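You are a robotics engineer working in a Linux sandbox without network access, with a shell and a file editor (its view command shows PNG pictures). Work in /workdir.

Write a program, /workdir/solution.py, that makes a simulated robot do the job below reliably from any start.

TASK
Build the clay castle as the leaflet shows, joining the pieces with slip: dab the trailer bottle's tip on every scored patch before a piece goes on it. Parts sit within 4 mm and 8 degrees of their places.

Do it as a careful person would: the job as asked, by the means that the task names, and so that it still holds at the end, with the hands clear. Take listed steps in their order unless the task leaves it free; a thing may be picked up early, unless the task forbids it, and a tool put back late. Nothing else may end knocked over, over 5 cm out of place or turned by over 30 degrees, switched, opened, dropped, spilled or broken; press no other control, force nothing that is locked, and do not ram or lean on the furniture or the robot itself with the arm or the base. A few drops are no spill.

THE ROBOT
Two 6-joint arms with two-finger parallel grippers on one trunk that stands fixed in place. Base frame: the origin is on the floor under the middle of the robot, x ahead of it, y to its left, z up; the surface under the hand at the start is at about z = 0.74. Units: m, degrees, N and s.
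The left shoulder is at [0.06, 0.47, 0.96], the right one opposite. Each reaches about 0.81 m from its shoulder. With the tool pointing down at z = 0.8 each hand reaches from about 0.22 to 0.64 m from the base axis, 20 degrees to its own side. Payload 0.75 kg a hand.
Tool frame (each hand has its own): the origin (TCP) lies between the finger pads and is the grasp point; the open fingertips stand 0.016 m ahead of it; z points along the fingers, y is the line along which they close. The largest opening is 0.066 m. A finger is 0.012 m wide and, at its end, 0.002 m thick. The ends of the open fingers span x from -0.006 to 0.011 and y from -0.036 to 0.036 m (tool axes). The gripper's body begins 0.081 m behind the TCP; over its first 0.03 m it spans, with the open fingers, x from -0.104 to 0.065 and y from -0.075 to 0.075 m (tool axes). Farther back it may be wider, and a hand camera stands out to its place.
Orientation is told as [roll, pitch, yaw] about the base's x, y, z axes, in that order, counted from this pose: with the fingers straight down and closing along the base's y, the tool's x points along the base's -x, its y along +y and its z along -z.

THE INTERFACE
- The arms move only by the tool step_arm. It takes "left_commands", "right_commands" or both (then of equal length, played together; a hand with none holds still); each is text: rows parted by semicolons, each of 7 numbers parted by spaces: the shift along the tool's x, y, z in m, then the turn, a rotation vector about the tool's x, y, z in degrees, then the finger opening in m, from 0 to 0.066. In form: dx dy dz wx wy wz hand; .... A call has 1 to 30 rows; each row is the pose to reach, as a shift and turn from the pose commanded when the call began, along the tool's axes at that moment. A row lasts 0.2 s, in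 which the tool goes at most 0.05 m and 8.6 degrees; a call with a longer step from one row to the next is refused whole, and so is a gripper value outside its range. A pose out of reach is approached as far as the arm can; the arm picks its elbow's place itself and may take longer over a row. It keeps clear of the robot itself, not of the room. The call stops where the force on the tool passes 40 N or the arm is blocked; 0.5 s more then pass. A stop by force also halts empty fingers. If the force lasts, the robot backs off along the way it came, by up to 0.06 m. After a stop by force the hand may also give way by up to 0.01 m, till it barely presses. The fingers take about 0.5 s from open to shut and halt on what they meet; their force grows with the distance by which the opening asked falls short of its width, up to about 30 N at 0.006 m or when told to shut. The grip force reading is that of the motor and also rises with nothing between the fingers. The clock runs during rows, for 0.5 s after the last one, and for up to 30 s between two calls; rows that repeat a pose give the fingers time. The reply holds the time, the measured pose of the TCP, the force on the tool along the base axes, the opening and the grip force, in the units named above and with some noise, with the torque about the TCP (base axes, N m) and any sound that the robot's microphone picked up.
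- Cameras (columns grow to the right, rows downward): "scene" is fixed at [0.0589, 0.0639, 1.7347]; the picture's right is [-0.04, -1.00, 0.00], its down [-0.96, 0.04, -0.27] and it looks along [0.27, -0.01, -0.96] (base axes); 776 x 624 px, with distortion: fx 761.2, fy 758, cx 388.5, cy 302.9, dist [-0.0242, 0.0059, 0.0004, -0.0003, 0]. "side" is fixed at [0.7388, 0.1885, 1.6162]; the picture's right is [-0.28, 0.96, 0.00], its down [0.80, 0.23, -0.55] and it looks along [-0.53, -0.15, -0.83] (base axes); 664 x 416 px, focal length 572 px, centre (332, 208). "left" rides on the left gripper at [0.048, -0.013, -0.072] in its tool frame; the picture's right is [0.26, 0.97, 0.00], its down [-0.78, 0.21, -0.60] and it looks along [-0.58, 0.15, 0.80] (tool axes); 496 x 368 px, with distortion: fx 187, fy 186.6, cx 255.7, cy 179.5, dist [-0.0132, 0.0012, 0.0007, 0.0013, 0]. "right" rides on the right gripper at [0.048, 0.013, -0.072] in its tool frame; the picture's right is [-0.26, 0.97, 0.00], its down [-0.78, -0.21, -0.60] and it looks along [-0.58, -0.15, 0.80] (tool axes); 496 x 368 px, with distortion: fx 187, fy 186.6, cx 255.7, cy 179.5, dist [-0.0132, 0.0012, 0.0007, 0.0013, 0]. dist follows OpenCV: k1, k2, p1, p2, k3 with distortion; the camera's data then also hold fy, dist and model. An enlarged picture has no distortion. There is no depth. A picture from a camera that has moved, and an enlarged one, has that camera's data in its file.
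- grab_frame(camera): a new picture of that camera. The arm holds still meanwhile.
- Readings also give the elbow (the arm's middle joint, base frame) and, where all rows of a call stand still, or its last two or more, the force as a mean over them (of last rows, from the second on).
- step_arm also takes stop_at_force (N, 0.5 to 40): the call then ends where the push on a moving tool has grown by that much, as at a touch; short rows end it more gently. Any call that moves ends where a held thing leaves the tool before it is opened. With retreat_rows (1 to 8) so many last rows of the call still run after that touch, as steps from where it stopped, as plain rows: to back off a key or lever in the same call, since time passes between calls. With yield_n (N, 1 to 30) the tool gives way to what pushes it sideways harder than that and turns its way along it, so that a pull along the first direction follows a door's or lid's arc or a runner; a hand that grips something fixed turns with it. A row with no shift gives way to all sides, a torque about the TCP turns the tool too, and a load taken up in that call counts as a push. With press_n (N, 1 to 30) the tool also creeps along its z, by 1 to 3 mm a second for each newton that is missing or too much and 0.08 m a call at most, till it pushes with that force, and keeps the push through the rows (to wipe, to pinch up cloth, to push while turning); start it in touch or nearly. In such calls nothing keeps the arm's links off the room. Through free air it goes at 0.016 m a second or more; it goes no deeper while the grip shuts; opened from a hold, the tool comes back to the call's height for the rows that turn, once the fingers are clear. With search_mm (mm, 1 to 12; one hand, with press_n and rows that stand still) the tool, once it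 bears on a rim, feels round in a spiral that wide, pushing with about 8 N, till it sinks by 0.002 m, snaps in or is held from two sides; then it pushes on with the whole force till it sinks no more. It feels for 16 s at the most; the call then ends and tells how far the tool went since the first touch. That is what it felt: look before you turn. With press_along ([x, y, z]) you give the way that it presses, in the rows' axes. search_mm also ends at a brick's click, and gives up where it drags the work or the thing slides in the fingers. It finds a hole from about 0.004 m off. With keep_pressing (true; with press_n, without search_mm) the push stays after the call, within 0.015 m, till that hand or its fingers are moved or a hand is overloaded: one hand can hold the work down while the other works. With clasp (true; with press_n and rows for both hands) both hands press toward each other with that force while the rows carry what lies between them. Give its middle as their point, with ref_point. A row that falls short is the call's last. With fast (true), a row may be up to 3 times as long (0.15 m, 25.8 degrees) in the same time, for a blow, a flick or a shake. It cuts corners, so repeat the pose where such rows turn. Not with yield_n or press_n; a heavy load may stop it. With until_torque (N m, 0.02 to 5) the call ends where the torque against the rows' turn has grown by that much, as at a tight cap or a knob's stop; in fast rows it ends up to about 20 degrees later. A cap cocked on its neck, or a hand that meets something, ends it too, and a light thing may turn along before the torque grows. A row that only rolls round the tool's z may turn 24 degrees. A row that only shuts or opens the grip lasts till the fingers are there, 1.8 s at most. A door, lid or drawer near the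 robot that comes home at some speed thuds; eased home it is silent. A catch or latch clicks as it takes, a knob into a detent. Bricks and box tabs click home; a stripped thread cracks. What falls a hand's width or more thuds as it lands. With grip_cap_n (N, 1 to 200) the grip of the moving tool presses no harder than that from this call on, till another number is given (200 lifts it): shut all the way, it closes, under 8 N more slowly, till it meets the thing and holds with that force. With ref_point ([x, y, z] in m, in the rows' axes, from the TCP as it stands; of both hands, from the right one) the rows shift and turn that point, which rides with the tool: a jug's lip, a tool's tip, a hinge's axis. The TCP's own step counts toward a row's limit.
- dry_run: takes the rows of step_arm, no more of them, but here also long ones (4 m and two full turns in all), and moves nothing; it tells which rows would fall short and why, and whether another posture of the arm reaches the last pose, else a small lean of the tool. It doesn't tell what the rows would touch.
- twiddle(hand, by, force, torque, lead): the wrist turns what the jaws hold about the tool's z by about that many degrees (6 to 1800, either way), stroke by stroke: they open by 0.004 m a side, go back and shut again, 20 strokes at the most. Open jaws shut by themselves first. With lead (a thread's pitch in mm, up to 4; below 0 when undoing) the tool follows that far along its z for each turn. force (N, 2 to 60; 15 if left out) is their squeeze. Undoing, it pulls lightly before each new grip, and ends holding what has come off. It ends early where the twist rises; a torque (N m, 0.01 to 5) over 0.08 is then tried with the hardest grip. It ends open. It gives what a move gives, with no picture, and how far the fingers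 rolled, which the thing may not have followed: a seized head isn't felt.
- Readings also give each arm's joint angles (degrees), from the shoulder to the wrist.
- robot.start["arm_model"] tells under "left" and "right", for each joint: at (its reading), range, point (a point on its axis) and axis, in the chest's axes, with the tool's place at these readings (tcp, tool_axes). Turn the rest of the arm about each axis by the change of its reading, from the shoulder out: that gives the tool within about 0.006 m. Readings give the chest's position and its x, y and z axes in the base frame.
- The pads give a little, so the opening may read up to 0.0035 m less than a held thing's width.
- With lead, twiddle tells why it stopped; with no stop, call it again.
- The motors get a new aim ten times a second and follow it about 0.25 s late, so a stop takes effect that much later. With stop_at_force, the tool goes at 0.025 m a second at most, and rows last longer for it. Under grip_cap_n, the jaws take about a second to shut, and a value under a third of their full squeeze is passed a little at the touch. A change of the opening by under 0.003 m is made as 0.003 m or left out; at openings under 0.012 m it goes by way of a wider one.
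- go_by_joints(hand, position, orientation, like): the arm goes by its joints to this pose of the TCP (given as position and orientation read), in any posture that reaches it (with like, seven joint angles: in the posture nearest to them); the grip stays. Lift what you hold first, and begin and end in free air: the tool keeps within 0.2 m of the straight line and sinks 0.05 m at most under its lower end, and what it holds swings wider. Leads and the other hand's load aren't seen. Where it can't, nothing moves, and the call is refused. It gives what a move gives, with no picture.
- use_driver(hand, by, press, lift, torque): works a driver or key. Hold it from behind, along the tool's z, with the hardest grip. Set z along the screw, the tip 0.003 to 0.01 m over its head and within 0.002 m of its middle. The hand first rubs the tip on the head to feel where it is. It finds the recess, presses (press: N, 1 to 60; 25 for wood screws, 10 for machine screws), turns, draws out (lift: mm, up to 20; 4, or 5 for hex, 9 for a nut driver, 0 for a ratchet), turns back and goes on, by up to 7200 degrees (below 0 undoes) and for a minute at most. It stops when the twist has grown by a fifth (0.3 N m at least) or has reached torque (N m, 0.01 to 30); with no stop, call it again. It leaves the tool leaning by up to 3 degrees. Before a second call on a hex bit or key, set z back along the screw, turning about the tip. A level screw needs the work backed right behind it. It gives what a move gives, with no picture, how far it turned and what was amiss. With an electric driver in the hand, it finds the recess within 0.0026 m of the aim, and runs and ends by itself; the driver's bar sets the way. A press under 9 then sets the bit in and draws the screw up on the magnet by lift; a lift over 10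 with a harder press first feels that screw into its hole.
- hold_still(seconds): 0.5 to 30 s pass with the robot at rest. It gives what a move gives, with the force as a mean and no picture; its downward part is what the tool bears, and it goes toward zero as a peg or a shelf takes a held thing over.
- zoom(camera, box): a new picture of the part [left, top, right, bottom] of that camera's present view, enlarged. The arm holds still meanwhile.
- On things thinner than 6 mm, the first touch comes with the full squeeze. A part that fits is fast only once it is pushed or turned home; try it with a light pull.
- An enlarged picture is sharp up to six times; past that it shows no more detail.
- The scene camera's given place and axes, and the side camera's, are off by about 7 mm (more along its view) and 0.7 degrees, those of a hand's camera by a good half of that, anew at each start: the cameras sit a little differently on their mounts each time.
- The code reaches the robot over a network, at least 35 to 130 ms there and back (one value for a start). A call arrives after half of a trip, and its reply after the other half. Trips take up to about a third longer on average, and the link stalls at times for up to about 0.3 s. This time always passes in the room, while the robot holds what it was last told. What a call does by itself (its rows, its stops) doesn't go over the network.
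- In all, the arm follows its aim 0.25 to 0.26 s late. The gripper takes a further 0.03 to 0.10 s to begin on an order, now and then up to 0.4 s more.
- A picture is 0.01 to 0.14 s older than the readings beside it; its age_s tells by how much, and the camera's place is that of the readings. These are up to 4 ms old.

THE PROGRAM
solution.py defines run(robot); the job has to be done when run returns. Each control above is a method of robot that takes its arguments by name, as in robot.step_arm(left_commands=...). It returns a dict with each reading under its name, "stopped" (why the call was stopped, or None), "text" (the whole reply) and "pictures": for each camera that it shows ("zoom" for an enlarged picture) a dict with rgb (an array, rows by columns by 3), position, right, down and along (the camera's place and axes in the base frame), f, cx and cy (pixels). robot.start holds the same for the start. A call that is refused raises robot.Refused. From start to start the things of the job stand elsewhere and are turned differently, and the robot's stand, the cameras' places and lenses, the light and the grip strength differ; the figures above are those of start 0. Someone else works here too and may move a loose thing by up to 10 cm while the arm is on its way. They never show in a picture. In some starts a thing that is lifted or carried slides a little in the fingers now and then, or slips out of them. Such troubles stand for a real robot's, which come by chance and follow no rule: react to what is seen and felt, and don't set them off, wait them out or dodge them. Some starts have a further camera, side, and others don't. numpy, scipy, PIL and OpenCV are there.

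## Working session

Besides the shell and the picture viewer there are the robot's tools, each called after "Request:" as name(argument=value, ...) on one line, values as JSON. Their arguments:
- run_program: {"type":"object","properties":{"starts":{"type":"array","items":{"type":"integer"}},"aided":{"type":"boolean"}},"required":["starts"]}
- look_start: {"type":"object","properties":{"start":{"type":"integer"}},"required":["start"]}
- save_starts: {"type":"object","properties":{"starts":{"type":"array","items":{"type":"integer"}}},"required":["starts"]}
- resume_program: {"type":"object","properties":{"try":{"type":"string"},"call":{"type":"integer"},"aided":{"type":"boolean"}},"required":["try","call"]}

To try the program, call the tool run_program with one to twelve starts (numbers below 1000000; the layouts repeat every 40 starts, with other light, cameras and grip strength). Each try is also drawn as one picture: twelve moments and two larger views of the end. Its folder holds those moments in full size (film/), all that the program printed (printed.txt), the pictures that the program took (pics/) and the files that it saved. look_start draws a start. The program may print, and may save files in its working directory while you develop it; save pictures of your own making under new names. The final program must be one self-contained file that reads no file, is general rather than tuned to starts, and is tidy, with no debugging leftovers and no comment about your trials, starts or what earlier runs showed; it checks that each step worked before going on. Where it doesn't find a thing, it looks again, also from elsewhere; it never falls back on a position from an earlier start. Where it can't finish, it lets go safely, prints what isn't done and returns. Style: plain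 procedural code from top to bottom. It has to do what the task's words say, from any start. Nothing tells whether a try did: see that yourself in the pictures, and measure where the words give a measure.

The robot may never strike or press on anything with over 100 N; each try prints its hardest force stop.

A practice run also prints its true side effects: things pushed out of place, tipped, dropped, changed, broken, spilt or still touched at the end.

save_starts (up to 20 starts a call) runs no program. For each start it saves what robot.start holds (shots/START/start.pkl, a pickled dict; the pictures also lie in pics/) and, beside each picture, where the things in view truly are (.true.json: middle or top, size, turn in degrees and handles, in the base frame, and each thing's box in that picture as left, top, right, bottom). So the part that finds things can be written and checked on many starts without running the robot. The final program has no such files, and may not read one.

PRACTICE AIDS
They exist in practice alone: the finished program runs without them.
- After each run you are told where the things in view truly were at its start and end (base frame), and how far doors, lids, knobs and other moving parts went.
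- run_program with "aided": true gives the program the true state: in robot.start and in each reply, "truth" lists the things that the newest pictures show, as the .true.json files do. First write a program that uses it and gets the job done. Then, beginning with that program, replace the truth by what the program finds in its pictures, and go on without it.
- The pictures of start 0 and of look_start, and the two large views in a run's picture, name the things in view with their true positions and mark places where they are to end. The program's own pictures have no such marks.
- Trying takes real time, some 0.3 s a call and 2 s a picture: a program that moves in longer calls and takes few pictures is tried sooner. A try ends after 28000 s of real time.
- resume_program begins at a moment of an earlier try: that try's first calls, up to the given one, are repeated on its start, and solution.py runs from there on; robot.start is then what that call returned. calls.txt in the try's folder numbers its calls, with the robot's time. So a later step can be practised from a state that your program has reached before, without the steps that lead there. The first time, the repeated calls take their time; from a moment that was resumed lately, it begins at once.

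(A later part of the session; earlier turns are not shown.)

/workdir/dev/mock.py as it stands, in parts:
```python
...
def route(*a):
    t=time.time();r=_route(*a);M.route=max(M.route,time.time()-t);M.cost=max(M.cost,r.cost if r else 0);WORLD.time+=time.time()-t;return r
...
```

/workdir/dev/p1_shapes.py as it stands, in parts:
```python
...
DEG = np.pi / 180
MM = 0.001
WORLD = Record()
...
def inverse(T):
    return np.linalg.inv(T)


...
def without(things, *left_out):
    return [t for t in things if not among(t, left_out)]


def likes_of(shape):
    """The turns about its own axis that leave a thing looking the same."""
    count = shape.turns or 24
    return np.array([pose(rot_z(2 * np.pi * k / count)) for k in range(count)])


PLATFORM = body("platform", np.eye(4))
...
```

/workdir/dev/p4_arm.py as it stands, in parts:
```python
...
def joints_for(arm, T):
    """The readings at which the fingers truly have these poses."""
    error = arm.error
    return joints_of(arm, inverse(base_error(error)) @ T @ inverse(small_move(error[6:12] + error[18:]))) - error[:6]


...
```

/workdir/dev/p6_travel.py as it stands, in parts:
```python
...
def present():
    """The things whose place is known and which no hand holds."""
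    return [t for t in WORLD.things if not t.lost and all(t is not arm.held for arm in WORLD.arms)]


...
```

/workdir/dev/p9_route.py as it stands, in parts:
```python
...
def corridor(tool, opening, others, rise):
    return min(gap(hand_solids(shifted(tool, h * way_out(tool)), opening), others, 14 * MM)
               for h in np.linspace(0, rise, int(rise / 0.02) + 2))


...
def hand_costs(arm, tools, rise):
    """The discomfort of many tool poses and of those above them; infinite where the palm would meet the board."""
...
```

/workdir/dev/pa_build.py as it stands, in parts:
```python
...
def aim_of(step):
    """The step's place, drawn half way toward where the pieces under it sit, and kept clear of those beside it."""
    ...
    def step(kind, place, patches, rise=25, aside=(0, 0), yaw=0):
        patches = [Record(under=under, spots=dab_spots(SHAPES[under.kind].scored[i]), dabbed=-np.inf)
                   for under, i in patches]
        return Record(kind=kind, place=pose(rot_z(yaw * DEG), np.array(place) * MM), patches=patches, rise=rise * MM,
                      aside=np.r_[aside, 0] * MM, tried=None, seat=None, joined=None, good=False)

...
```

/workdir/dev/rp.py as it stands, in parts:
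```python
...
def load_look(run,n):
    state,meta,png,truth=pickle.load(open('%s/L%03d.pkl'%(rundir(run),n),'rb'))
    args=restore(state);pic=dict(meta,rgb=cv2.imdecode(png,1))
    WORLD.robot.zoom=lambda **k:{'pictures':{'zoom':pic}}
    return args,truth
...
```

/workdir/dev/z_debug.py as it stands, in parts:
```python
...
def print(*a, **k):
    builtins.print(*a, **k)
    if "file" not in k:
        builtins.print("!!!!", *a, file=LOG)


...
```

```bash
cd /workdir/dev; cat p9_route.py p6_travel.py
```

```text
# ---------------------------------------------------------------- grasps, and routes by way of the board

# For each kind: the axis along which the fingers close, x and z of the spot that they pinch, how far their
# tips go past it (all in mm), and a cost.
PINCHES = {
    "window wall": [(1, 0, 44, 7, 0), (2, 0, 0, 7, 1)],
    "gate wall": [(1, 0, 46, 7, 0), (2, 22, 0, 7, 1)],
    "short wall": [(1, 0, 49.5, 7, 0), (1, 0, 10, 7, 1), (0, 0, 42, 7, 0.2), (0, 0, 28, 7, 0.4), (0, 0, 13, 7, 1)]
    + [(1, x, z, 5, 1.5) for x in (-9, 9) for z in (49.5, 28, 7)],
    "roof": [(1, 0, 4.5, 7, 0)],
    "turret": [(1, 0, 14, 7, 0), (2, 0, 0, 7, 0.2), (1, 0, 14, -2, 0.5), (2, 0, 0, -2, 0.7)],
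    "spire": [(1, 0, 5, 7, 0)],
    "tower": [(1, 0, 52, 7, 0), (1, 0, 36, 7, 0.3), (1, 0, 18, 7, 1.5)],
    "cone": [(1, 0, 5, 7, 0)],
    "bottle": [(1, 0, 112, 7, 0), (1, 0, 96, 7, 0.2), (1, 0, 82, 7, 0.5)],
}
PADS = np.array([2.65, 0, 11]) * MM
CARRY_COST = 3.0


def grasps_of(kind):
    """Tool poses in the thing's frame, with the fingertips inside its outline; their widths and costs."""
    shape, found = SHAPES[kind], []
    low, high = shape.parts[0].corners.min(0), shape.parts[0].corners.max(0)
    for (axis, x, z, past, cost), sign, angle in itertools.product(PINCHES[kind], (1, -1), range(0, 360, 10)):
        closing = sign * np.eye(3)[axis]
        along = rot_about(closing * angle * DEG) @ np.eye(3)[(axis + 1) % 3]
        across = np.cross(closing, along)
        spot = np.where(closing, (low + high) / 2, np.array([x, 0, z]) * MM)
        room = np.where(along > 0, high - spot, spot - low) - 1.6 * MM - 5 * MM * np.abs(across)
        advance = min([past * MM] + [r / abs(a) for r, a in zip(room, along) if abs(a) > 0.1])
        T = pose(np.c_[across, closing, along], spot + (advance - 16 * MM) * along - PADS[0] * across)
        if (sign > 0 or axis == 2) and advance > -2.5 * MM and gap([body("palm", T)], [body(kind, np.eye(4))]) > 0:
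            found.append((T, (high - low)[axis], cost + max(across[2], 0) + (7 * MM - advance) / (15 * MM)))
    return Record(**dict(zip(("T", "width", "cost"), map(np.array, zip(*found)))))


def way_out(tool):
    """The most upward direction that keeps the open fingers on both sides of a thing."""
    way = UP - tool[2, 1] * tool[:3, 1]
    return way / np.linalg.norm(way)


def corridor(tool, opening, others, rise):
    return min(gap(hand_solids(shifted(tool, h * way_out(tool)), opening), others, 14 * MM)
               for h in np.linspace(0, rise, int(rise / 0.02) + 2))


def crowding(tool, width, others, rise):
    """A cost that grows as the open hand, on its way down, comes near other things or the ground."""
    opening = min(width + 12 * MM, WIDEST)
    near = corridor(tool, opening, others, rise)
    low = gap(hand_solids(tool, opening), [TABLE, WORLD.board], 1 * MM)
    if near < -2 * MM or low < -2.5 * MM:
        return np.inf
    return 3 * (1 - near / (14 * MM)) ** 2 + 4 * max(1.5 - near / MM, 0) + (1 - low / MM) / 2


def roomy_opening(tool, width, others):
    """The opening that leaves most room on both sides of each finger."""
    def room(opening):
        low = gap(hand_solids(tool, opening), [TABLE, WORLD.board], 1 * MM)
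        return min(corridor(tool, opening, others, 0.02), (opening - width) / 2) + 2 * low

    return max((min(width + extra * MM, WIDEST) for extra in (9, 13, 18, 24)), key=room)


def hand_costs(arm, tools, rise):
    """The discomfort of many tool poses and of those above them; infinite where the palm would meet the board."""
    cost = np.full(tools.shape[:-2], np.inf)
    chosen = (tools[..., 2, 2] < -0.45) & (np.abs(tools[..., 2, 1]) < 0.65)
    some = tools[chosen]
    clear = (some[:, 2, :3] @ SHAPES["palm"].corners.T).min(1) + some[:, 2, 3] - BOARD_Z
    low = discomfort(arm, some) + 6 * some[:, 2, 1] ** 2
    low += np.where(clear < -3 * MM, np.inf, np.maximum(1 - clear / (15 * MM), 0))
    some[:, 2, 3] += np.broadcast_to(rise, cost.shape)[chosen] + 12 * MM
    cost[chosen] = np.maximum(low, discomfort(arm, some))
    return cost


def cheapest(cost, extra):
    """The index of the least cost and that cost; the part extra(index) is worked out only for the likely ones."""
    checked = np.zeros(len(cost), bool)
    while cost.min(initial=np.inf) < np.inf and not checked[cost.argmin()]:
        i = cost.argmin()
        cost[i], checked[i] = cost[i] + extra(i), True
    return (cost.argmin(), cost.min()) if len(cost) else (0, np.inf)


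def free_places(piece, others, lying):
    """Poses in which a piece could rest on free parts of the board, with a cost for each."""
    board, shape, cell, corner = WORLD.board, piece.shape, 2 * MM, np.array([-0.4, -0.2])
    taken = np.zeros((200, 400), np.uint8)
    for thing in others:
        for part in thing.shape.parts:
            outline = ((apply(inverse(board.T) @ thing.T, part.corners)[:, :2] - corner) / cell).astype(np.int32)
            cv2.fillConvexPoly(taken, cv2.convexHull(outline), 1)
            cv2.polylines(taken, [cv2.convexHull(outline)], True, 1, 1 + 12 * among(thing, [WORLD.floor, WORLD.stand]))
    room = cv2.distanceTransform(1 - taken, cv2.DIST_L2, 5) * cell
    spots = np.array(list(itertools.product(np.arange(-0.3, 0.301, 0.01), np.arange(-0.1, 0.101, 0.01))))
    zones = np.floor(spots[:, 0] / 0.0751) * 2 + (spots[:, 1] > 0)
    poses, costs = [], []
    for R in [np.eye(3)] + (lying_faces(piece.kind) if lying else []):
        upright = R[2, 2] > 0.9
        for yaw in np.arange(0, 360 / (shape.turns or 360), 15) if upright else np.arange(0, 360, 30):
            turn = rot_z(yaw * DEG) @ R
            dots = (shape.parts[0].dots - shape.middle) @ turn.T
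            foot = spots[:, None] + dots[:, :2]
            column, row = ((foot - corner) / cell).astype(int).transpose(2, 0, 1)
            inland = (board.shape.corners.max(0)[:2] - np.abs(foot)).min((1, 2))
            spare = np.minimum(room[row, column].min(1), 4 * (inland - 4 * MM))
            for zone in np.unique(zones):
                i = np.argmax(np.where(zones == zone, spare, -1))
                if spare[i] > 12 * MM:
                    middle = np.r_[spots[i], BOARD_Z - TABLE_Z - ((shape.corners - shape.middle) @ turn[2]).min()]
                    poses.append(board.T @ pose(turn, middle - turn @ shape.middle))
                    costs.append(2 * max(1 - spare[i] / 0.05, 0) + 0.7 * (not upright))
    return np.array(poses).reshape(-1, 4, 4), np.array(costs)


def cheapest_chain(least):
    """least[state, arm, grasp] is the cost of holding so in state 0 (start), 1 (goal) or on the board.
    Gives the total and the carries as (from, to, arm, grasp)."""
    to_go, from_place = [least[1]], []
    for _ in range(3 if len(least) > 2 else 0):
        from_place.append((least[2:] + to_go[-1]).min((1, 2)) + CARRY_COST)
        to_go.append((least[2:] + from_place[-1][:, None, None]).min(0))
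    totals = [(least[0] + cost).min() for cost in to_go]
    state, carries = 0, []
    for remaining in range(int(np.argmin(totals)), -1, -1):
        arm, grasp = np.unravel_index(np.argmin(least[state] + to_go[remaining]), least.shape[1:])
        target = 2 + np.argmin(least[2:, arm, grasp] + from_place[remaining - 1]) if remaining else 1
        carries.append((state, target, arm, grasp))
        state = target
    return min(totals), carries


def askew(tools, angle):
    """Tool poses turned about the upright line through their pads: the closing fingers then turn the thing."""
    turned = pose(rot_z(angle)) @ tools
    turned[..., :3, 3] = tools[..., :3, 3] + (tools[..., :3, :3] - turned[..., :3, :3]) @ PADS
    return turned


def chain_through(piece, goals, goal_costs, places, place_costs, rise, others):
    """The first carry of the cheapest chain from where the piece is, by way of these places, to one of the goals."""
    grasps, likes = grasps_of(piece.kind), likes_of(piece.shape)
    skews = np.array([0] if piece.flat and not piece.shape.turns else [0, -14, 14, -27, 27]) * DEG
    poses = np.concatenate([[piece.T] * len(skews), goals, places])
    tools = (poses[:, None] @ likes)[:, :, None] @ grasps.T
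    tools[:len(skews)] = [askew(tools[0], skew) for skew in skews]
    states = np.r_[[0] * len(skews), [1] * len(goals), 2 + np.arange(len(places))]
    extras = np.r_[np.abs(skews) / (6 * DEG), goal_costs, np.asarray(place_costs) / 2]
    spans = np.r_[0.032 * np.abs(np.sin(skews)), np.zeros(len(poses) - len(skews))]
    tools = tools.reshape(-1, len(grasps.T), 4, 4)
    states, extras, spans = (np.repeat(a, len(likes)) for a in (states.astype(int), extras, spans))
    rises, first = np.where(states == 1, rise, 0.04), np.searchsorted(states, np.arange(states[-1] + 2))
    cost = np.stack([hand_costs(arm, tools, rises[:, None]) + grasps.cost / 2 + extras[:, None]
                     for arm in WORLD.arms], 1)
    least, checked = np.minimum.reduceat(cost, first[:-1]), set()

    def best_in(state, arm, grasp):
        return first[state] + cost[first[state]:first[state + 1], arm, grasp].argmin()

    for _ in range(1500):
        total, carries = cheapest_chain(least)
        if total == np.inf:
            break
        holds = {(best_in(state, arm, grasp), grasp) for *ends, arm, grasp in carries for state in ends} - checked
        if not holds:
            _, end, arm, grasp = carries[0]
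            start = best_in(0, arm, grasp)
            return Record(arm=WORLD.arms[arm], grasp=inverse(piece.T) @ tools[start, grasp], width=grasps.width[grasp],
                          span=grasps.width[grasp] + spans[start], cost=total, last=end == 1,
                          place=poses[best_in(end, arm, grasp) // len(likes)])
        for i, grasp in holds:
            cost[i, :, grasp] += crowding(tools[i, grasp], grasps.width[grasp] + spans[i], others, rises[i])
            least[states[i], :, grasp] = cost[first[states[i]]:first[states[i] + 1], :, grasp].min(0)
        checked |= holds
    return None


def route(piece, goals, goal_costs, rise, near):
    """The first carry of the cheapest way to one of the goals, past the near things: straight there, or by new
    grasps on the board. None if there is no way."""
    others = near + [WORLD.leaflet, PLATFORM]
    carry = chain_through(piece, goals, goal_costs, np.zeros((0, 4, 4)), [], rise, others)
    if piece is not WORLD.bottle and (carry is None or carry.cost > CARRY_COST + 1.5):
        places, costs = free_places(piece, near, tilt_of(piece.T) > 40 * DEG)
        carry = chain_through(piece, goals, goal_costs, places, costs, rise, others) or carry
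    return carry


def best_place(arm, poses, rise, extras=0.0):
    """The index of the pose that the held thing can best be set down in."""
    others = present() + [WORLD.leaflet, PLATFORM]
    tools = poses @ inverse(arm.grip)
    cost = hand_costs(arm, tools, rise) + extras + 0.15 * np.nan_to_num(np.abs(joints_for(arm, tools) - arm.q).max(1))
    best, total = cheapest(cost, lambda i: crowding(tools[i], arm.width, others, rise))
    if total == np.inf:
        raise Trouble(f"the {arm.held.kind} cannot be set down there as it is held")
    return best


# ---------------------------------------------------------------- free ways

def present():
    """The things whose place is known and which no hand holds."""
    return [t for t in WORLD.things if not t.lost and all(t is not arm.held for arm in WORLD.arms)]


def hand_solids(tool, opening):
    fingers = [body(f"finger {side}", tool @ pose(None, (0, side * opening / 2, 0))) for side in (1, -1)]
    return fingers + [body("palm", tool)]


def with_load(arm, tool):
    """The hand's solids at this pose, with what it holds."""
    if arm.held is None:
        return hand_solids(tool, arm.asked)
    return hand_solids(tool, arm.width) + [body(arm.held.kind, tool @ arm.grip)]


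def gap(movers, things, far=0.03):
    """About the least distance between two groups of solids (below 0 if they overlap), or far if it is more."""
    middles = np.array([middle_of(t) for t in things]).reshape(-1, 3)
    radii = np.array([t.shape.radius for t in things])
    for mover in movers:
        for i in np.flatnonzero(np.linalg.norm(middles - middle_of(mover), axis=1) - radii < mover.shape.radius + far):
            T = inverse(things[i].T) @ mover.T
            own, other = mover.shape, things[i].shape
            apart = np.linalg.norm(apply(T, own.middles)[:, None] - other.middles, axis=2)
            for j, k in np.argwhere(apart - own.radii[:, None] - other.radii < far):
                a, b = own.parts[j], other.parts[k]
                if (apply(T, a.corners) @ b.planes[:, :3].T + b.planes[:, 3]).min(0).max() < far:
                    depths = [apply(move, one.dots) @ two.planes[:, :3].T + two.planes[:, 3]
                              for one, two, move in ((a, b, T), (b, a, inverse(T)))]
                    far = min(far, max(min(d.max(1).min() for d in depths), *(d.min(0).max() for d in depths)))
    return far


def discomfort(arm, tools):
    """For true poses of the tool: a cost that grows with its tilt and near the joints' ends; infinite out of reach."""
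    room = joint_room(joints_for(arm, tools))
    tilt = np.arccos(np.clip(-tools[..., 2, 2], -1, 1))
    cost = (tilt / (45 * DEG)) ** 2 + 2 * np.clip(1 - room / (18 * DEG), 0, 1) ** 2
    return np.where((room > 0) & (tilt < 63 * DEG), cost, np.inf)


def lifted(arm, q, height):
    """Readings for the tool so much higher, drawn in toward the shoulder where the arm would be too short."""
    _, wrist, tool = links(arm, q)
    out = wrist + height * UP - shoulder_of(arm)
    allowed = np.sqrt(max(np.linalg.norm(wrist - shoulder_of(arm)), 0.585) ** 2 - out[2] ** 2)
    inward = out * [1, 1, 0] * max(1 - allowed / np.linalg.norm(out[:2]), 0)
    higher = joints_of(arm, shifted(tool, height * UP - inward))
    if not np.abs(higher - q).max() < 70 * DEG:
        higher = q - np.eye(6)[1] * height / 0.5
    return np.clip(higher, np.minimum(LOWEST, q), np.maximum(HIGHEST, q))


def steps_between(arm, a, b):
    twist = twist_between(links(arm, a)[2], links(arm, b)[2])
    return np.linspace(a, b, int(np.linalg.norm(twist[:3]) / 0.02 + np.abs(b - a).max() / (14 * DEG)) + 2)[1:]


def way_to(arm, goal):
    """Legs that lead to the goal readings, as high over the things as is needed."""
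    things = present() + WORLD.fixtures
    ends = [tool_at(arm, q) for q in (arm.q, goal)]
    end_gaps = [gap(with_load(arm, T), things) for T in ends]
    far = np.linalg.norm(twist_between(*ends) * [1, 1, 0, 0.1, 0.1, 0.1]) > 0.05
    lowest = BOARD_Z + (0.10 if arm.held is None else 0.055) * far
    best = (-1.0, None)
    for extra in (0, 0.025, 0.05, 0.08, 0.12, 0.17):
        level = max(lowest, min(T[2, 3] for T in ends)) + extra
        vias = [lifted(arm, q, level - T[2, 3]) for q, T in zip((arm.q, goal), ends) if level > T[2, 3] + 4 * MM]
        spare = 1.0
        for q in np.vstack([steps_between(arm, a, b) for a, b in zip([arm.q] + vias, vias + [goal])]):
            tool = tool_at(arm, q)
            needed = min([22 * MM] + [g - 3 * MM + 0.4 * np.linalg.norm(twist_between(T, tool) * [1, 1, 0, .1, .1, .1])
                                      for g, T in zip(end_gaps, ends)])
            spare = min(spare, gap(with_load(arm, tool), things, needed + 1 * MM) - needed)
            if spare < best[0]:
                break
        best = max(best, (spare, vias), key=lambda b: b[0])
        if spare >= 0:
            break
    if best[0] < -14 * MM:
        raise Trouble(f"the {arm.name} hand has no free way")
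    return [(q, 1) for q in best[1]]


def approach(arm, tool):
    """Travel to a pose in free air and come to rest on it from above."""
    goal = joints_for(arm, tool)
    if not joint_room(goal) > -4 * DEG:
        raise Trouble(f"the {arm.name} arm cannot reach there")
    settle(arm, goal, way_to(arm, raised(arm, goal, 12 * MM * UP)))


def back_off(arm, shift):
    """Move the tool straight by this shift."""
    goal = joints_for(arm, shifted(tool_at(arm), shift))
    if not (joint_room(goal) > -4 * DEG and np.abs(goal - arm.q).max() < 45 * DEG):
        goal = lifted(arm, arm.q, np.linalg.norm(shift))
    drive(arm, [(arm.q + 0.3 * (goal - arm.q), 2), (goal, 2)])


def park(arm):
    if not arm.parked:
        goal = joints_of(arm, pose(TOOL_DOWN, (0.3, -0.6 * arm.side, 1.0)))
        drive(arm, way_to(arm, goal) + [(goal, 1)])
        arm.parked = True
```

```bash
cd /workdir/dev; cat p7_look.py; sed -n 60,186p p4_arm.py
```

```text
# ---------------------------------------------------------------- looking with a hand camera

def corners_of(*things):
    return np.vstack([apply(t.T, t.shape.corners) for t in things])


def hand_view(arm, points, least=0.5):
    """An enlarged picture of the hand's camera that holds these points, and at least that share of its field."""
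    lens, tool = arm.lens, tool_at(arm)
    lens.T = tool @ arm.mount
    pixels = project(lens, points)
    low, high = np.clip([pixels.min(0) - 18, pixels.max(0) + 18], 0, lens.size)
    size = (lens.size * np.clip(((high - low) / lens.size).max(), least, 0.9)).astype(int)
    corner = np.clip((low + high - size) / 2, 0, lens.size - size).astype(int)
    reply = WORLD.robot.zoom(camera=arm.name, box=[int(n) for n in (*corner, *(corner + size))])
    view = view_of(reply["pictures"]["zoom"])
    view.T = lens.T
    view.riders = hand_solids(tool, arm.opening + MM * (arm.held is not None))[:2]
    return view


def find_fingers(arm):
    """Measure how the camera sits against the open fingers."""
    set_fingers(arm, WIDEST)
    tool = tool_at(arm)
    view = hand_view(arm, apply(tool, np.array([[0, -0.04, 0], [0, 0.04, 0]])), 0.4)
    fingers, view.riders = view.riders, []
    for finger in fingers:
        finger.shape = solid(finger.shape.parts[:1])
    match = fit(view, fingers, [freedom(None, spread(3, 0.35), view.T[:3, 3].copy())], step=3)
    if match > 0.55:
        arm.mount = inverse(tool) @ view.T
    return match > 0.55


def colours_of(view, thing, others):
    """The picture's colours at points of a thing that the others do not hide."""
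    points = apply(thing.T, inner_points(thing.shape, 80))
    pixels = project(view, points[~hidden(view.T[:3, 3], points, without(others, thing), 2 * MM)]).astype(int)
    pixels = pixels[((pixels >= 0) & (pixels < view.size)).all(1)]
    return channels(view)[pixels[:, 1], pixels[:, 0]]


def best_fit(view, things, focus, freedoms_for, tries, clay=None, **options):
    """Fit, try by try, till all agrees well. A try is a width of the freedoms and, if any, another pose for the
    first focus to start from. With clay, that focus must have this colour. Gives the best quality and freedoms."""
    movers = [view] + view.riders + things
    start, best = [t.T for t in movers], (-1.0,)
    for width, rival in tries:
        for thing, T in zip(movers, start):
            thing.T = T
        if rival is not None:
            focus[0].T = rival
        freedoms = freedoms_for(width)
        overall = fit(view, things, freedoms, **options)
        quality = min([overall + 0.15] + [min(t.match * min(t.seen / 25, 1), t.firm + 0.3) for t in focus])
        quality -= 0.02 * width
        if clay is not None:
            tints = clay_tint(colours_of(view, focus[0], view.riders), clay)
            quality *= min(tints.sum() / (0.7 * len(tints) + 1), 1)
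        if quality > best[0]:
            best = (quality, freedoms, [t.T for t in movers], [(t.seen, t.match, t.firm) for t in things])
        if quality > (0.68 if rival is None else 0.85):
            break
    for thing, T in zip(movers, best[2]):
        thing.T = T
    for thing, marks in zip(things, best[3]):
        thing.seen, thing.match, thing.firm = marks
    return best[:2]


def fit_held(arm, view):
    """Measure how the held thing sits in the fingers; it may have slid or swung about the pads."""
    held, tool = arm.held, tool_at(arm)
    held.T = tool @ arm.first_grip
    pads = apply(tool, PADS)

    def freedoms_for(width):
        return [freedom([held], spread([1.5 * width, 0.5, 1.5 * width], [1.2, 2.5 * width, 1.2], tool[:3, :3]), pads)]

    quality, _ = best_fit(view, [held], [held], freedoms_for, [(width, None) for width in (1, 2.5, 5, 5)], step=3)
    if quality < 0.35:
        raise Trouble(f"the {held.kind} is not seen in the fingers")
    arm.grip = inverse(tool) @ held.T
    distance, angle = miss_of(arm.grip, arm.first_grip)
    if distance > 4 * MM or angle > 4 * DEG:
        arm.first_grip = arm.grip
    view.riders.append(held)


def loose_spread(thing, width):
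    """How far a thing may be from where it was last seen."""
    if thing.flat:
        turn = min(2.5, 0.07 / thing.shape.radius) * (thing.shape.turns > 0)
        return seat_spread(thing, 1.8 * width, turn * width)
    return spread(3.0 * width, [6 * width, 6 * width, 6 * width * (thing.shape.turns > 0)], thing.T[:3, :3])


def camera_doubt(arm):
    """Let the local part of the arm's error fade with the way gone; gives how the errors move the tool."""
    kept = np.exp(-np.linalg.norm(arm.q - arm.last_look) / (25 * DEG)) if arm.last_look is not None else 1.0
    scale = np.r_[np.ones(18), np.full(6, kept)]
    arm.error, arm.last_look = arm.error * scale, arm.q
    arm.doubt = arm.doubt * np.outer(scale, scale) + np.diag(ERROR_SPREAD ** 2 * (1.001 - scale ** 2))
    tool = tool_at(arm)
    return np.array([twist_between(tool, tool_at(arm, error=arm.error + 1e-5 * e)) / 1e-5 for e in np.eye(24)]).T


def look(arm, focus, points, least=0.5, rivals=(), widest=2.5):
    """Take a picture of these points and fit all that it shows. This corrects the arm's error, the grip, and
    the poses of the things in focus. Out of focus, the castle's floor is the steadiest mark."""
    J = camera_doubt(arm)
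    tool = tool_at(arm)
    view = hand_view(arm, points, least)
    if arm.held is not None:
        fit_held(arm, view)
    camera, S = view.T, J @ arm.doubt @ J.T
    things = view.things = [t for t in present() + [WORLD.board]
                            if among(t, focus) or len(edge_points(view, t, 8, plain=True)[0]) > 5]
    before = [t.T for t in things]
    if not focus and sum(len(edge_points(view, t, 4, things, view.riders)[0]) for t in things) < 100:
        return view

    def freedoms_for(width):
        return [freedom(None, np.linalg.cholesky(S), tool[:3, 3])] + [
            freedom([t], loose_spread(t, width if among(t, focus) else 0.35 if t is WORLD.floor else 0.8))
            for t in things]

    tries = [(1.5, T) for T in rivals] + [(w, None) for w in ((1, 1, widest, widest) if arm.looks > 1 else [1] * 8)]
    doubtful = focus and not focus[0].sure
    quality, freedoms = best_fit(view, things, focus, freedoms_for, tries, arm.clay if doubtful else None,
                                 screens=[PLATFORM, WORLD.leaflet])
    if quality < (0.5 if doubtful else 0.42):
        for thing, T in zip(things, before):
            thing.T = T
        arm.looks = min(arm.looks, 2)
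        raise Trouble(f"the {focus[0].kind if focus else 'table'} is not where the {arm.name} hand expected it")
    if arm.clay is None and among(WORLD.floor, things) and WORLD.floor.seen * WORLD.floor.match > 40:
        arm.clay = np.median(colours_of(view, WORLD.floor, things + view.riders), 0)
    for thing, T in zip(things, before):
        fitted, kept = thing.T, among(thing, focus)
        if len(thing.variants) > 1 and thing.match > 0.6 and (kept or thing.flat and not thing.known):
            weigh(view, thing, things + view.riders)
        if not kept and thing is not WORLD.floor:
            thing.T = T @ inverse(fitted) @ thing.T
        thing.missed = thing.seen > 60 and thing.match < 0.2
    tell_long_walls_apart()
    gain = arm.doubt @ J.T @ np.linalg.inv(S)
    for _ in range(3):
        arm.error = arm.error + gain @ twist_between(tool_at(arm), view.T @ inverse(camera) @ tool)
    arm.doubt = arm.doubt - gain @ (S - freedoms[0].covariance) @ gain.T
    arm.looks += 1
    return view


def unseen_from(arm, tool, points, things):
    """How many of these points the camera would not show from this pose of the tool."""
    arm.lens.T = tool @ arm.mount
    eye, pixels = arm.lens.T[:3, 3], project(arm.lens, points)
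    unseen = hidden(eye, points, with_load(arm, tool), 6 * MM) | hidden(eye, points + 2 * MM * UP, things)
    return (unseen | ((pixels < 25) | (pixels > arm.lens.size - 25)).any(1)).sum()


def go_view(arm, point, distance, wanted, marks=np.zeros((0, 3))):
    """Bring the camera that far from a point, as nearly in the wanted direction from it as is comfortable,
    and with the marks in view."""
    leans = [np.eye(3)] + [rot_about(np.array([np.cos(a), np.sin(a), 0]) * tilt * DEG)
                           for tilt in (15, 30, 45) for a in np.arange(8) * np.pi / 4]
    turns = np.array([lean @ rot_z(yaw * DEG) @ TOOL_DOWN for lean in leans for yaw in range(0, 360, 20)])
    sight = arm.mount[:3, :3] @ rot_x((20 if len(marks) else 12) * DEG) @ UP
    tools = np.tile(np.eye(4), (len(turns), 1, 1))
    tools[:, :3, :3], tools[:, :3, 3] = turns, point - turns @ (arm.mount[:3, 3] + distance * sight)
    cost = discomfort(arm, tools) + 5 * (1 + turns @ sight @ wanted / np.linalg.norm(wanted))
    cost += 0.3 * np.nan_to_num(np.abs(joints_for(arm, tools) - arm.q).max(1))
    things = present() + WORLD.fixtures

    def hindrance(i):
        eye = apply(tools[i], arm.mount[:3, 3])
        if gap(with_load(arm, tools[i]), things) < (22 if arm.looks else 29) * MM or hidden(
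                eye, np.array([point + 0.04 * (eye - point) / distance]), without(things, TABLE)).any():
            return np.inf
        return 0.7 * unseen_from(arm, tools[i], marks, things)

    best, total = cheapest(cost, hindrance)
    if total == np.inf:
        raise Trouble(f"the {arm.name} hand finds no place to look from")
    goal = joints_for(arm, tools[best])
    drive(arm, way_to(arm, goal) + [(goal, 3), (goal, 1)])


def use_arm(arm):
    """Clear the other arm away; on first use, learn this one's errors from a few looks at the board."""
    park(without(WORLD.arms, arm)[0])
    for attempt in range(7):
        if arm.looks >= 3 and arm.fingers_found:
            return
        point = apply(WORLD.board.T, [arm.side * (0.1, 0.0, 0.17)[attempt % 3], 0, 0.03])
        wanted = np.array([(-0.5, 0.0, 1), (-0.1, -0.8 * arm.side, 1), (-0.3, 0.4 * arm.side, 1)][attempt % 3])
        arm.asked = WIDEST
        go_view(arm, point, 0.25 if arm.looks else 0.3, wanted)
        arm.fingers_found = arm.fingers_found or find_fingers(arm)
        try:
            look(arm, [], point[None], 0.8)
        except Trouble:
            continue
    raise Trouble(f"the {arm.name} hand does not recognise the table")
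def tool_at(arm, q=None, error=None):
    """Where the fingers truly are at these readings. The error holds offsets of the joints, of the tool,
    of the base against the scene picture, and a rest that is true only near the last look."""
    q = arm.q if q is None else q
    error = arm.error if error is None else error
    return base_error(error) @ links(arm, q + error[:6])[2] @ small_move(error[6:12] + error[18:])


def joints_for(arm, T):
    """The readings at which the fingers truly have these poses."""
    error = arm.error
    return joints_of(arm, inverse(base_error(error)) @ T @ inverse(small_move(error[6:12] + error[18:]))) - error[:6]


def joint_room(q):
    """How far the nearest joint is from the end of its useful range (below 0: out of reach)."""
    return np.nan_to_num(np.minimum(q - LOWEST, HIGHEST - q).min(-1), nan=-1.0)


def read_pose(reply, arm):
    R = Rotation.from_euler("xyz", reply[arm.name + "_orientation"], degrees=True).as_matrix()
    return pose(R @ TOOL_DOWN, reply[arm.name + "_position"])


def take_readings(reply):
    WORLD.time = reply["t"]
    for arm in WORLD.arms:
        arm.q = joints_of(arm, read_pose(reply, arm))
        if np.isnan(arm.q).any():
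            arm.q = np.delete(np.array(reply[arm.name + "_joint angles"], float), 2) * DEG
        arm.opening = reply[arm.name + "_opening"]


def new_arm(name, start):
    arm = Record(name=name, side=1.0 if name == "right" else -1.0, asked=WIDEST, held=None, grip=None, width=0.0,
                 error=np.zeros(24), doubt=np.diag(ERROR_SPREAD ** 2), last_look=None, looks=0, fingers_found=False,
                 clay=None, adrift=False,
                 way=np.zeros(6), lag=np.zeros(6), last_settled=np.zeros(6), parked=False)
    tool = read_pose(start, arm)
    arm.command = pose(TOOL_DOWN if np.trace(TOOL_DOWN @ tool[:3, :3]) > 2.99 else tool[:3, :3],
                       tool[:3, 3] + 0.005 * UP)
    arm.lens = view_of(start["pictures"][name])
    arm.mount = inverse(tool) @ arm.lens.T
    return arm


def send(arm, poses, **options):
    """Command these read poses, in rows short enough for the arm."""
    rows = []
    for T in poses:
        last = rows[-1] if rows else arm.command
        twist = twist_between(last, T)
        count = int(max(np.linalg.norm(twist[:3]) / 0.048, np.linalg.norm(twist[3:]) / (8.3 * DEG))) + 1
        rows += [twisted(last, twist * k / count, last[:3, 3]) for k in range(1, count + 1)]
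    for first in range(0, len(rows), 30):
        steps = [inverse(arm.command) @ T for T in rows[first:first + 30]]
        text = ";".join(" ".join(f"{n:.6f}" for n in (*S[:3, 3], *rot_vector(S[:3, :3]) / DEG, arm.asked))
                        for S in steps)
        reply = WORLD.robot.step_arm(**{arm.name + "_commands": text}, **options)
        take_readings(reply)
        arm.command = arm.command @ steps[-1]
        arm.command[:3, :3] = Rotation.from_matrix(arm.command[:3, :3]).as_matrix()
        dropped = arm.held is not None and ("left the tool" in reply["text"] or arm.opening < 3 * MM)
        if dropped:
            arm.held.lost, arm.held = True, None
        if dropped or reply["stopped"] or "out of reach" in reply["text"]:
            if reply["stopped"]:
                arm.command = read_pose(reply, arm)
            else:
                arm.command = links(arm, arm.q - expected_lag(arm, arm.q, arm.way))[2]
            arm.way, arm.adrift = np.zeros(6), True
            raise Trouble(f"the {arm.name} hand lost its hold" if dropped else
                          f"the {arm.name} arm stopped: {reply['stopped'] or 'out of reach'}")


def expected_lag(arm, q, way):
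    """How far weight and friction leave the joints from their aims after they have moved that way."""
    load = np.linalg.norm((links(arm, q)[1] - shoulder_of(arm))[:2]) / 0.47
    return arm.lag + SAG * [1, 1.6 * load - 0.6, 1, 1, 1, 1] - way * PLAY * [1, load, 1, 1, 1, 1]


def drive(arm, legs):
    """Go through joint readings, each in at least so many rows, aiming past them by the expected lag."""
    if not min(joint_room(goal) for goal, _ in legs) > -5 * DEG:
        raise Trouble(f"the {arm.name} arm cannot reach there")
    last, poses = arm.q, []
    for goal, rows in legs:
        twist = twist_between(links(arm, last)[2], links(arm, goal)[2])
        rows = max(rows, int(max(np.linalg.norm(twist[:3]) / 0.04, np.linalg.norm(twist[3:]) / (7.5 * DEG),
                                 np.abs(goal - last).max() / (7.5 * DEG))) + 1)
        arm.way = np.where(np.abs(goal - last) > 0.05 * DEG, np.sign(goal - last), arm.way)
        poses += [links(arm, q - expected_lag(arm, q, arm.way))[2] for q in np.linspace(last, goal, rows + 1)[1:]]
        last = goal
    arm.parked = False
    send(arm, poses)


def raised(arm, q, shift):
    """Readings for the tool, or the foot of what it holds, shifted upward and leaning slightly, so that on the way
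    back to q the three big joints all turn forward: only then does their friction repeat."""
    foot = np.eye(4) if arm.held is None else arm.grip
    now = links(arm, q)[2] @ foot
    J = np.array([twist_between(now, links(arm, q + 1e-5 * e)[2] @ foot) / 1e-5 for e in np.eye(6)]).T
    leads = -np.array([0.4, 0.95]) * DEG * np.linalg.norm(shift) / (12 * MM)
    return q + np.linalg.lstsq(np.vstack([J[:3], np.eye(6)[[0, 2]], 0.01 * J[3:]]), np.r_[shift, leads, 0, 0, 0],
                               rcond=None)[0]


def settle(arm, goal, before=(), way=UP, touch=False):
    """Come down slowly on these readings. Gives the height by which the tool stayed above them."""
    legs = list(before)
    run = (goal - (legs[-1][0] if legs else arm.q))[:3] / DEG
    if (run < [0.15, 0.35, 0.4]).any() or run.max() > 4:
        legs.append((raised(arm, goal, 12 * MM * way), int(np.clip(np.abs(run).max() / 1.2, 3, 7))))
    drive(arm, legs + [(goal, 5)])
    short = tool_at(arm)[2, 3] - tool_at(arm, goal)[2, 3]
    if not touch and arm.adrift:
        arm.command, arm.adrift = links(arm, arm.q - expected_lag(arm, arm.q, arm.way))[2], False
    elif not touch and short < 8 * MM:
        arm.lag = arm.lag + (arm.q - goal) * (0.55 if np.abs(goal - arm.last_settled).max() < 6 * DEG else 0.9)
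        arm.last_settled = goal
    return short


def set_fingers(arm, opening):
    arm.asked = float(np.clip(opening, 0, WIDEST))
    send(arm, [arm.command])
```

```bash
cd /workdir/runs; for s in 71 69; do echo == $s; grep -n -B7 -A2 "cannot be set down" 036_start$s/log.txt | cut -c1-210 | head -24; done; cat /tmp/det.txt | tail -n +10
```

```text
== 71
76-[  222 c113 p44]     fingers 62.4 -> 62.5
77-[  224 c114 p44] pick window wall left tilt 30 at [489.9 163.2 748. ] cost 3.4
78-[  234 c116 p44]     settle miss [ 0.3 2.6 -0.2][ 0.1 -0.1 0.2] F [1.5, -0.4, 0.9]
79-[  234 c117 p45] L34 l q0.81 0.1s tool[ 0.3 0.4 -0.5][-0.2 -0.2 0.1] window wall(287,0.87,0.53)[-0.1 0.6 0. ][0. 0.1 0.4]
80-[  236 c118 p45]     settle miss [-0.6 -0.7 0.9][ 0.3 0.2 -0.4] F [0.4, 0.9, 2.5]
81-[  237 c119 p45]     fingers 0.0 -> 9.1
82-[  239 c120 p45] join window wall
83:!!!! 239 s: the window wall cannot be set down there as it is held
84-[  239 c120 p45] recover 
85-[  244 c132 p55] P35 0.4s lost [] tipped [('bottle', 0), ('turret', 64), ('short wall', 1), ('tower', 2)] unknown []
== 69
75-[  199 c108 p44] pick window wall left tilt 40 at [489.8 123.  748. ] cost 4.1
76-[  209 c110 p44]     settle miss [ 1.5 -0.5 -1.5][ 0.4 -0. -0.2] F [1.7, -0.1, 1.8]
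77-[  209 c111 p45] L29 l q0.71 0.1s tool[-0.4 -0.1 0.1][ 0.1 -0.1 0.1] window wall(244,0.73,0.68)[ 0.3 0.1 -0. ][-0. 0. 0.]
78-[  211 c112 p45]     settle miss [-1.4 0.7 0.1][0.2 0.4 0.4] F [1.2, 0.1, 2.4]
79-[  213 c113 p45]     settle miss [-0.2 -0.6 0.2][-0.1 0.1 -0.1] F [1.0, 0.5, 3.4]
80-[  214 c114 p45]     fingers 0.0 -> 9.3
81-[  216 c115 p45] join window wall
82:!!!! 216 s: the window wall cannot be set down there as it is held
83-[  216 c115 p45] recover 
84-[  221 c125 p53] P30 0.4s lost [] tipped [('bottle', 0), ('tower', 103), ('tower', 2)] unknown []
19 39s [] low [('turret', 1.37), ('short wall', 1.39)]
20 29s [] low [('tower', 1.22), ('short wall', 1.24)]
22 36s [] low [('tower', 1.26), ('tower', 1.28)]
24 35s [] low [('cone', 1.42), ('window wall', 1.43)]
```

```bash
cd /workdir/dev; cat z_debug.py | cut -c1-200; sed -n 1,30p p4_arm.py
```

```text
# ================================================================ DEV ONLY
import faulthandler
faulthandler.enable(open("fault.txt", "w"))
import pickle, time, io, traceback, builtins
LOG = open('log.txt', 'w')
np.set_printoptions(precision=1, suppress=True, linewidth=200)
D = Record(n=0, truth={}, depth=0, pics=0, fits=[], calls=0)
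DN = {'castle floor': 'floor', 'gate wall': 'gate wall', 'window wall': 'window wall', 'short wall': 'short wall',
      'round tower': 'tower', 'cone roof': 'cone', 'battlement roof': 'roof', 'square turret': 'turret',
      'pyramid spire': 'spire', 'slip trailer bottle': 'bottle', 'trailer stand': 'stand', 'clay pieces board': 'board'}


def say(*a):
    print(f"[{WORLD.time:5.0f} c{D.calls} p{D.pics}]", *a, flush=True, file=LOG)


def print(*a, **k):
    builtins.print(*a, **k)
    if "file" not in k:
        builtins.print("!!!!", *a, file=LOG)


class DRobot:
    def __init__(s, r):
        s.r, s.start, s.Refused = r, r.start, r.Refused

    def __getattr__(s, name):
        def call(**k):
            reply = getattr(s.r, name)(**k)
            D.calls += 1
            D.pics += len(reply.get("pictures") or {})
            if reply.get("truth"):
                D.truth = reply["truth"]
            D.reply = reply
            return reply
        return call


class DPickler(pickle.Pickler):
    def persistent_id(s, o):
        if isinstance(o, DRobot):
            return ("robot", 0)
        if isinstance(o, Record):
            for k, v in SHAPES.items():
                if o is v and (k != "floor" or v.height < 0.02):
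                    return ("shape", k)
            if o is PLATFORM or o is TABLE:
                return ("fixed", o.kind)
        if isinstance(o, np.ndarray) and o.dtype == np.uint8 and o.ndim == 3:
            return ("rgb", 0)


def dumps(*extra):
    f = io.BytesIO()
    DPickler(f).dump((vars(WORLD), extra))
    return f.getvalue()


def overlay(view, things, name):
    im = view.rgb[..., ::-1].copy()
    for t in things + view.riders:
        col = (0, 255, 0) if among(t, view.riders) else (255, 0, 0) if getattr(t, "match", 1) > 0.5 else (0, 0, 255)
        for u in edge_points(view, t, 5, things, without(view.riders, t))[1]:
            cv2.circle(im, tuple(int(n) for n in np.round(u * 4)), 3, col, -1, cv2.LINE_AA, 2)
    cv2.imwrite(name, im, [cv2.IMWRITE_JPEG_QUALITY, 80])


def tw(A, B):
    t = twist_between(A, B)
    return f"{t[:3] / MM}{t[3:] / DEG}".replace("  ", " ")


def truth_vs(thing, ref):
    """error of my relative position thing-ref against the truth (mm)"""
    def centre(t):
        c = corners_of(t) if t.kind != "floor" else apply(t.T, [[0, -.0065, .005]])
        return (c.min(0) + c.max(0)) / 2
    got = []
    for t in (thing, ref):
        c = [np.array(x["centre"]) for x in D.truth if DN.get(x["name"]) == t.kind]
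        if not c:
            return ""
        got.append(min(c, key=lambda p: np.linalg.norm(p - centre(t))) - centre(t))
    return f"true-mine {(got[0] - got[1]) / MM}"


_best_fit, _hand_view, _look = best_fit, hand_view, look


def best_fit(*a, **k):
    r = _best_fit(*a, **k)
    D.fits.append(r[0])
    return r


def hand_view(*a, **k):
    D.view = _hand_view(*a, **k)
    return D.view


def look(arm, focus, points, least=0.5, rivals=(), widest=2.5):
    D.n += 1
    D.fits, t0 = [], time.process_time()
    state = dumps(arm, focus, points, least, rivals, widest)
    tool, grip, before = tool_at(arm), arm.grip, [t.T for t in focus]
    D.view = None
    try:
        return _look(arm, focus, points, least, rivals, widest)
    finally:
        if D.view is not None:
            s = f"L{D.n} {arm.name[0]} q{'/'.join('%.2f' % q for q in D.fits)} {time.process_time() - t0:.1f}s tool{tw(tool, tool_at(arm))}"
            for t, T in zip(focus, before):
                s += f" {t.kind}({getattr(t, 'seen', 0)},{getattr(t, 'match', 0):.2f},{getattr(t, 'firm', 0):.2f}){tw(T, t.T)}"
            if len(focus) == 2:
                s += " " + truth_vs(*focus)
            if arm.held is not None:
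                arm.held.T = tool_at(arm) @ arm.grip
                s += f" held({getattr(arm.held, 'seen', 0)}){tw(grip, arm.grip)} {truth_vs(arm.held, WORLD.floor)}"
            say(s, *[f"MISSED {t.kind}({t.seen},{t.match:.2f})" for t in getattr(D.view, "things", []) if t.missed])
            p = D.reply["pictures"]["zoom"]
            pickle.dump((state, {k: v for k, v in p.items() if k != "rgb"}, cv2.imencode(".png", p["rgb"])[1], D.truth),
                        open(f"L{D.n:03d}.pkl", "wb"))
            overlay(D.view, getattr(D.view, "things", []), f"L{D.n:03d}.jpg")


def traced(name, describe, result=lambda r: ""):
    inner = globals()[name]

    def outer(*a, **k):
        if describe:
            say(name, describe(*a, **k))
        t0 = time.process_time()
        r = inner(*a, **k)
        if result(r) or time.process_time() - t0 > 3 and not describe:
            say(" ", name, "->", result(r), f"{time.process_time() - t0:.1f}s")
        return r
    globals()[name] = outer


def tilt_deg(tool):
    return round(float(np.arccos(np.clip(-tool[2, 2], -1, 1)) / DEG))


traced("pick", lambda p, c: f"{p.kind} {c.arm.name} tilt {tilt_deg(p.T @ c.grasp)} at {p.T[:3, 3] / MM} cost {c.cost:.1f}")
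traced("join", lambda a, s: s.kind)
traced("put_down", lambda a, anchor, *r, **k: f"{a.held.kind} on {anchor.kind}")
traced("dab_patch", lambda a, spots: f"{spots[0] / MM} grip {tilt_deg(a.grip @ pose(TOOL_DOWN) @ pose(TOOL_DOWN))} in view {tip_in_view(a, a.grip)}")
traced("touch_down", None, lambda r: f"{r / MM:.1f}")
traced("find_fingers", None, lambda r: str(r))
traced("route", None)
traced("bottle_carry", None)
traced("clear_away", lambda *a: "")
traced("is_bare", None, lambda r: "BARE" * int(r))
traced("review", lambda s: s.kind)
traced("recover", lambda: "")
_settle, _set_fingers, _locate, _build_round, _release = settle, set_fingers, locate, build_round, release


def settle(arm, goal, before=(), way=UP, touch=False):
    r = _settle(arm, goal, before, way, touch)
    say(f"    settle{' touch' * touch} miss", tw(tool_at(arm, goal), tool_at(arm)), "F", D.reply[arm.name + "_ft_force"])
    return r


def set_fingers(arm, opening):
    _set_fingers(arm, opening)
    say(f"    fingers {opening / MM:.1f} -> {arm.opening / MM:.1f}")


def locate(plan, check):
    D.n += 1
    t0 = time.process_time()
    pickle.dump((dumps(check), (plan.T, plan.f, *plan.centre), cv2.imencode(".png", plan.rgb)[1]),
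                open(f"P{D.n:03d}.pkl", "wb"))
    _locate(plan, check)
    say(f"P{D.n} {time.process_time() - t0:.1f}s lost {[t.kind for t in WORLD.things if t.lost]} tipped",
        [(t.kind, round(float(tilt_of(t.T) / DEG))) for t in present() if not t.flat or tilt_of(t.T) > 0.1], "unknown",
        [t.kind for t in WORLD.pieces if not t.known])
    overlay(plan, present() + [WORLD.board, WORLD.leaflet], f"P{D.n:03d}.jpg")


def build_round(steps):
    say("ROUND", [s.kind for s in steps])
    open(f"W{D.calls:04d}.pkl", "wb").write(dumps())
    _build_round(steps)
    if PULL and all(s.joined for s in steps):
        for s in steps:
            pull_test(s)


def release(arm, place):
    D.last_release = (arm, arm.grip, arm.width)
    _release(arm, place)


_confirm = confirm


def confirm(arm, step, piece, allowed):
    step.held_as = D.last_release
    return _confirm(arm, step, piece, allowed)


_measure_castle = measure_castle


def seat_errors():
    f = [t for t in D.truth if t["name"] == "castle floor"]
    out = ""
    for st in joined_steps() if f else ():
        mine = apply(st.seat, SHAPES[st.kind].middle) / MM
        c = [(np.array(t["centre"]) - f[0]["centre"]) @ rot_z(f[0]["yaw"] * DEG) * 1000 + [0, -6.5, 0] for t in D.truth if DN.get(t["name"]) == st.kind]
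        if c:
            out += " %s %.1f %.1f" % (st.kind[:3], *min((p - mine for p in c), key=lambda e: np.linalg.norm(e[:2]))[:2])
    return out


def measure_castle(arm, side):
    say("measure_castle", side)
    _measure_castle(arm, side)
    say("   seats true-mine", seat_errors())


def pull_test(step):
    arm, grip, width = step.held_as
    wait_till(step.joined + 35)
    use_arm(arm)
    floor = WORLD.floor
    arm.asked = min(width + 11 * MM, WIDEST)
    for _ in range(2):
        approach(arm, shifted(floor.T @ step.seat @ inverse(grip), 0.04 * UP))
        look(arm, [floor], corners_of(floor))
    tool = floor.T @ step.seat @ inverse(grip)
    for _ in range(2):
        settle(arm, joints_for(arm, shifted(tool, 1 * MM * UP)))
    set_fingers(arm, 0)
    q0, cmd, z0 = arm.q, arm.command, tool_at(arm)[2, 3]
    def state():
        tr = WORLD.robot.grab_frame(camera=arm.name)["truth"]
        f = [t for t in tr if t["name"] == "castle floor"]
        p = [t for t in tr if DN.get(t["name"]) == step.kind]
        p = min(p, key=lambda t: np.linalg.norm(np.array(t["centre"]) - (floor.T @ step.seat)[:3, 3])) if p else None
        return (f[0]["centre"][2] if f else np.nan), (p["centre"][2] if p else np.nan)
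    a = state()
    drive(arm, [(joints_for(arm, shifted(tool_at(arm), 16 * MM * UP)), 6)])
    b = state()
    print("PULL", step.kind, "tool %.0f floor %.0f piece %.0f" % ((tool_at(arm)[2, 3] - z0) / MM, (b[0] - a[0]) / MM, (b[1] - a[1]) / MM))
    drive(arm, [(q0, 6)])
    set_fingers(arm, min(width + 11 * MM, WIDEST))
    back_off(arm, 0.05 * UP)


_run = run


def run(robot):
    robot = DRobot(robot)
    try:
        _run(robot)
        open("Wend.pkl", "wb").write(dumps())
        pickle.dump(robot.grab_frame(camera="scene").get("truth"), open("end.pkl", "wb"))
    except Stop:
        pass
    except Exception:
        traceback.print_exc(file=LOG)
        print(traceback.format_exc()[-300:])
    say("END")


class Stop(Exception):
    pass


_recover = recover


def recover():
    D.depth += 1
    if D.depth > MAX_RECOVER:
        raise Stop
    _recover()


MAX_RECOVER = 7
PULL = False


# ---------------------------------------------------------------- the arms

TOOL_DOWN = np.diag([-1.0, 1.0, -1.0])
UPPER_ARM = np.array([0.0596, 0, 0.3])
FOREARM, WRIST_TO_TOOL, WIDEST = 0.3, 0.1997, 0.066
LOWEST = np.array([-120, -70, 31, -150, 18, -166]) * DEG
HIGHEST = np.array([120, 69, 160, 150, 116, 166]) * DEG
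PLAY = np.array([0.25, 0.72, 0.36, 0.1, 0.1, 0.22]) * DEG
SAG = np.array([0.0, 1.15, 0.0, 0.0, 0.5, 0.0]) * DEG
ERROR_SPREAD = np.r_[np.array([1.2, 1.2, 1.2, 2.2, 2.2, 2.2]) * DEG, [1.5 * MM] * 3, [0.35 * DEG] * 3,
                     12 * MM, 12 * MM, 2 * MM, 0.15 * DEG, 0.15 * DEG, 0.8 * DEG, [0.9 * MM] * 3, [0.2 * DEG] * 3]


def shoulder_of(arm):
    return np.array([0.06, -0.47 * arm.side, 0.96])


def nearest_arm(point):
    return min(WORLD.arms, key=lambda arm: np.linalg.norm(shoulder_of(arm) - point))


def links(arm, q):
    """The elbow, the wrist and the tool's pose at these joint readings."""
    upper = rot_z(arm.side * q[0]) @ rot_y(q[1])
    lower = upper @ rot_y(q[2])
    R = lower @ rot_z(arm.side * q[3]) @ rot_y(q[4]) @ rot_z(arm.side * q[5])
    elbow = shoulder_of(arm) + upper @ UPPER_ARM
    wrist = elbow + FOREARM * lower[:, 2]
```

```bash
cd /workdir/dev; export OMP_NUM_THREADS=1; cat > /tmp/b1.py <<'EOF'
exec(open('/workdir/dev/rp.py').read())
for run,n in (('036_start71',34),('036_start69',29)):
    (arm,focus,*_),truth=load_look(run,n)
    piece=focus[0];step=WORLD.rounds[0][0]
    goal=WORLD.floor.T@step.place
    c=route(piece,[goal],[0],step.rise,without(present(),piece))
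    print(run,c.arm.name,c.last,round(c.cost,2))
    arm=c.arm
    for nm,grip in (('plan',inverse(c.grasp)),):
        tools=WORLD.floor.T@aim_of(step)@likes_of(piece.shape)@inverse(grip)
        others=without(present(),piece)+[WORLD.leaflet,PLATFORM]
        print(hand_costs(arm,tools,step.rise),np.round(joints_for(arm,tools)/DEG),[round(corridor(t,c.width+.012,others,step.rise)/MM,1) for t in tools],np.arccos(-tools[:,2,2])/DEG)
        t=tools.copy();t[:,2,3]+=step.rise+.012;print(np.round(joints_for(arm,t)/DEG))
EOF
python3 /tmp/b1.py
```

```text
036_start71 left True 2.46Traceback (most recent call last):
  File "/tmp/b1.py", line 10, in <module>
    tools=WORLD.floor.T@aim_of(step)@likes_of(piece.shape)@inverse(grip)
                        ~~~~~~^^^^^^
  File "/workdir/dev/pa_build.py", line 237, in aim_of
    offsets = [patch.under.seat[:3, 3] - patch.under.place[:3, 3] for patch in step.patches]
                                         ^^^^^^^^^^^^^^^^^
AttributeError: 'types.SimpleNamespace' object has no attribute 'place'
```

```bash
cd /workdir/dev; export OMP_NUM_THREADS=1; sed -i 's/aim_of(step)/step.place/; s/print(run,c.arm.name/HIGHEST[1]=HIGHEST[1];print(run,c.arm.name/' /tmp/b1.py; sed -i 's/^for run,n/HIGHEST[1]=64*DEG;LOWEST[2]=36*DEG\nfor run,n/' /tmp/b1.py; python3 /tmp/b1.py; grep -n "^LOWEST\|^HIGHEST" ../dev_bak_4/p4_arm.py
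```

```text
036_start71 left True 3.41
[  inf 2.424] [[ 55.  nan  nan  nan  nan  nan]
 [ 43.  63.  38.  22.  61. -60.]] [14.0, 14.0] [30.05 29.95]
[[ 55.  nan  nan  nan  nan  nan]
 [ 43.  61.  36.  21.  65. -58.]]
036_start69 left True 4.69
[  inf 3.097] [[ 58.  nan  nan  nan  nan  nan]
 [ 40.  63.  47.  51.  48. -82.]] [14.0, 14.0] [50.113 49.887]
[[ 58.  nan  nan  nan  nan  nan]
 [ 40.  60.  47.  49.  50. -78.]]
8:LOWEST = np.array([-120, -70, 36, -150, 18, -166]) * DEG
9:HIGHEST = np.array([120, 66, 160, 150, 116, 166]) * DEG
```

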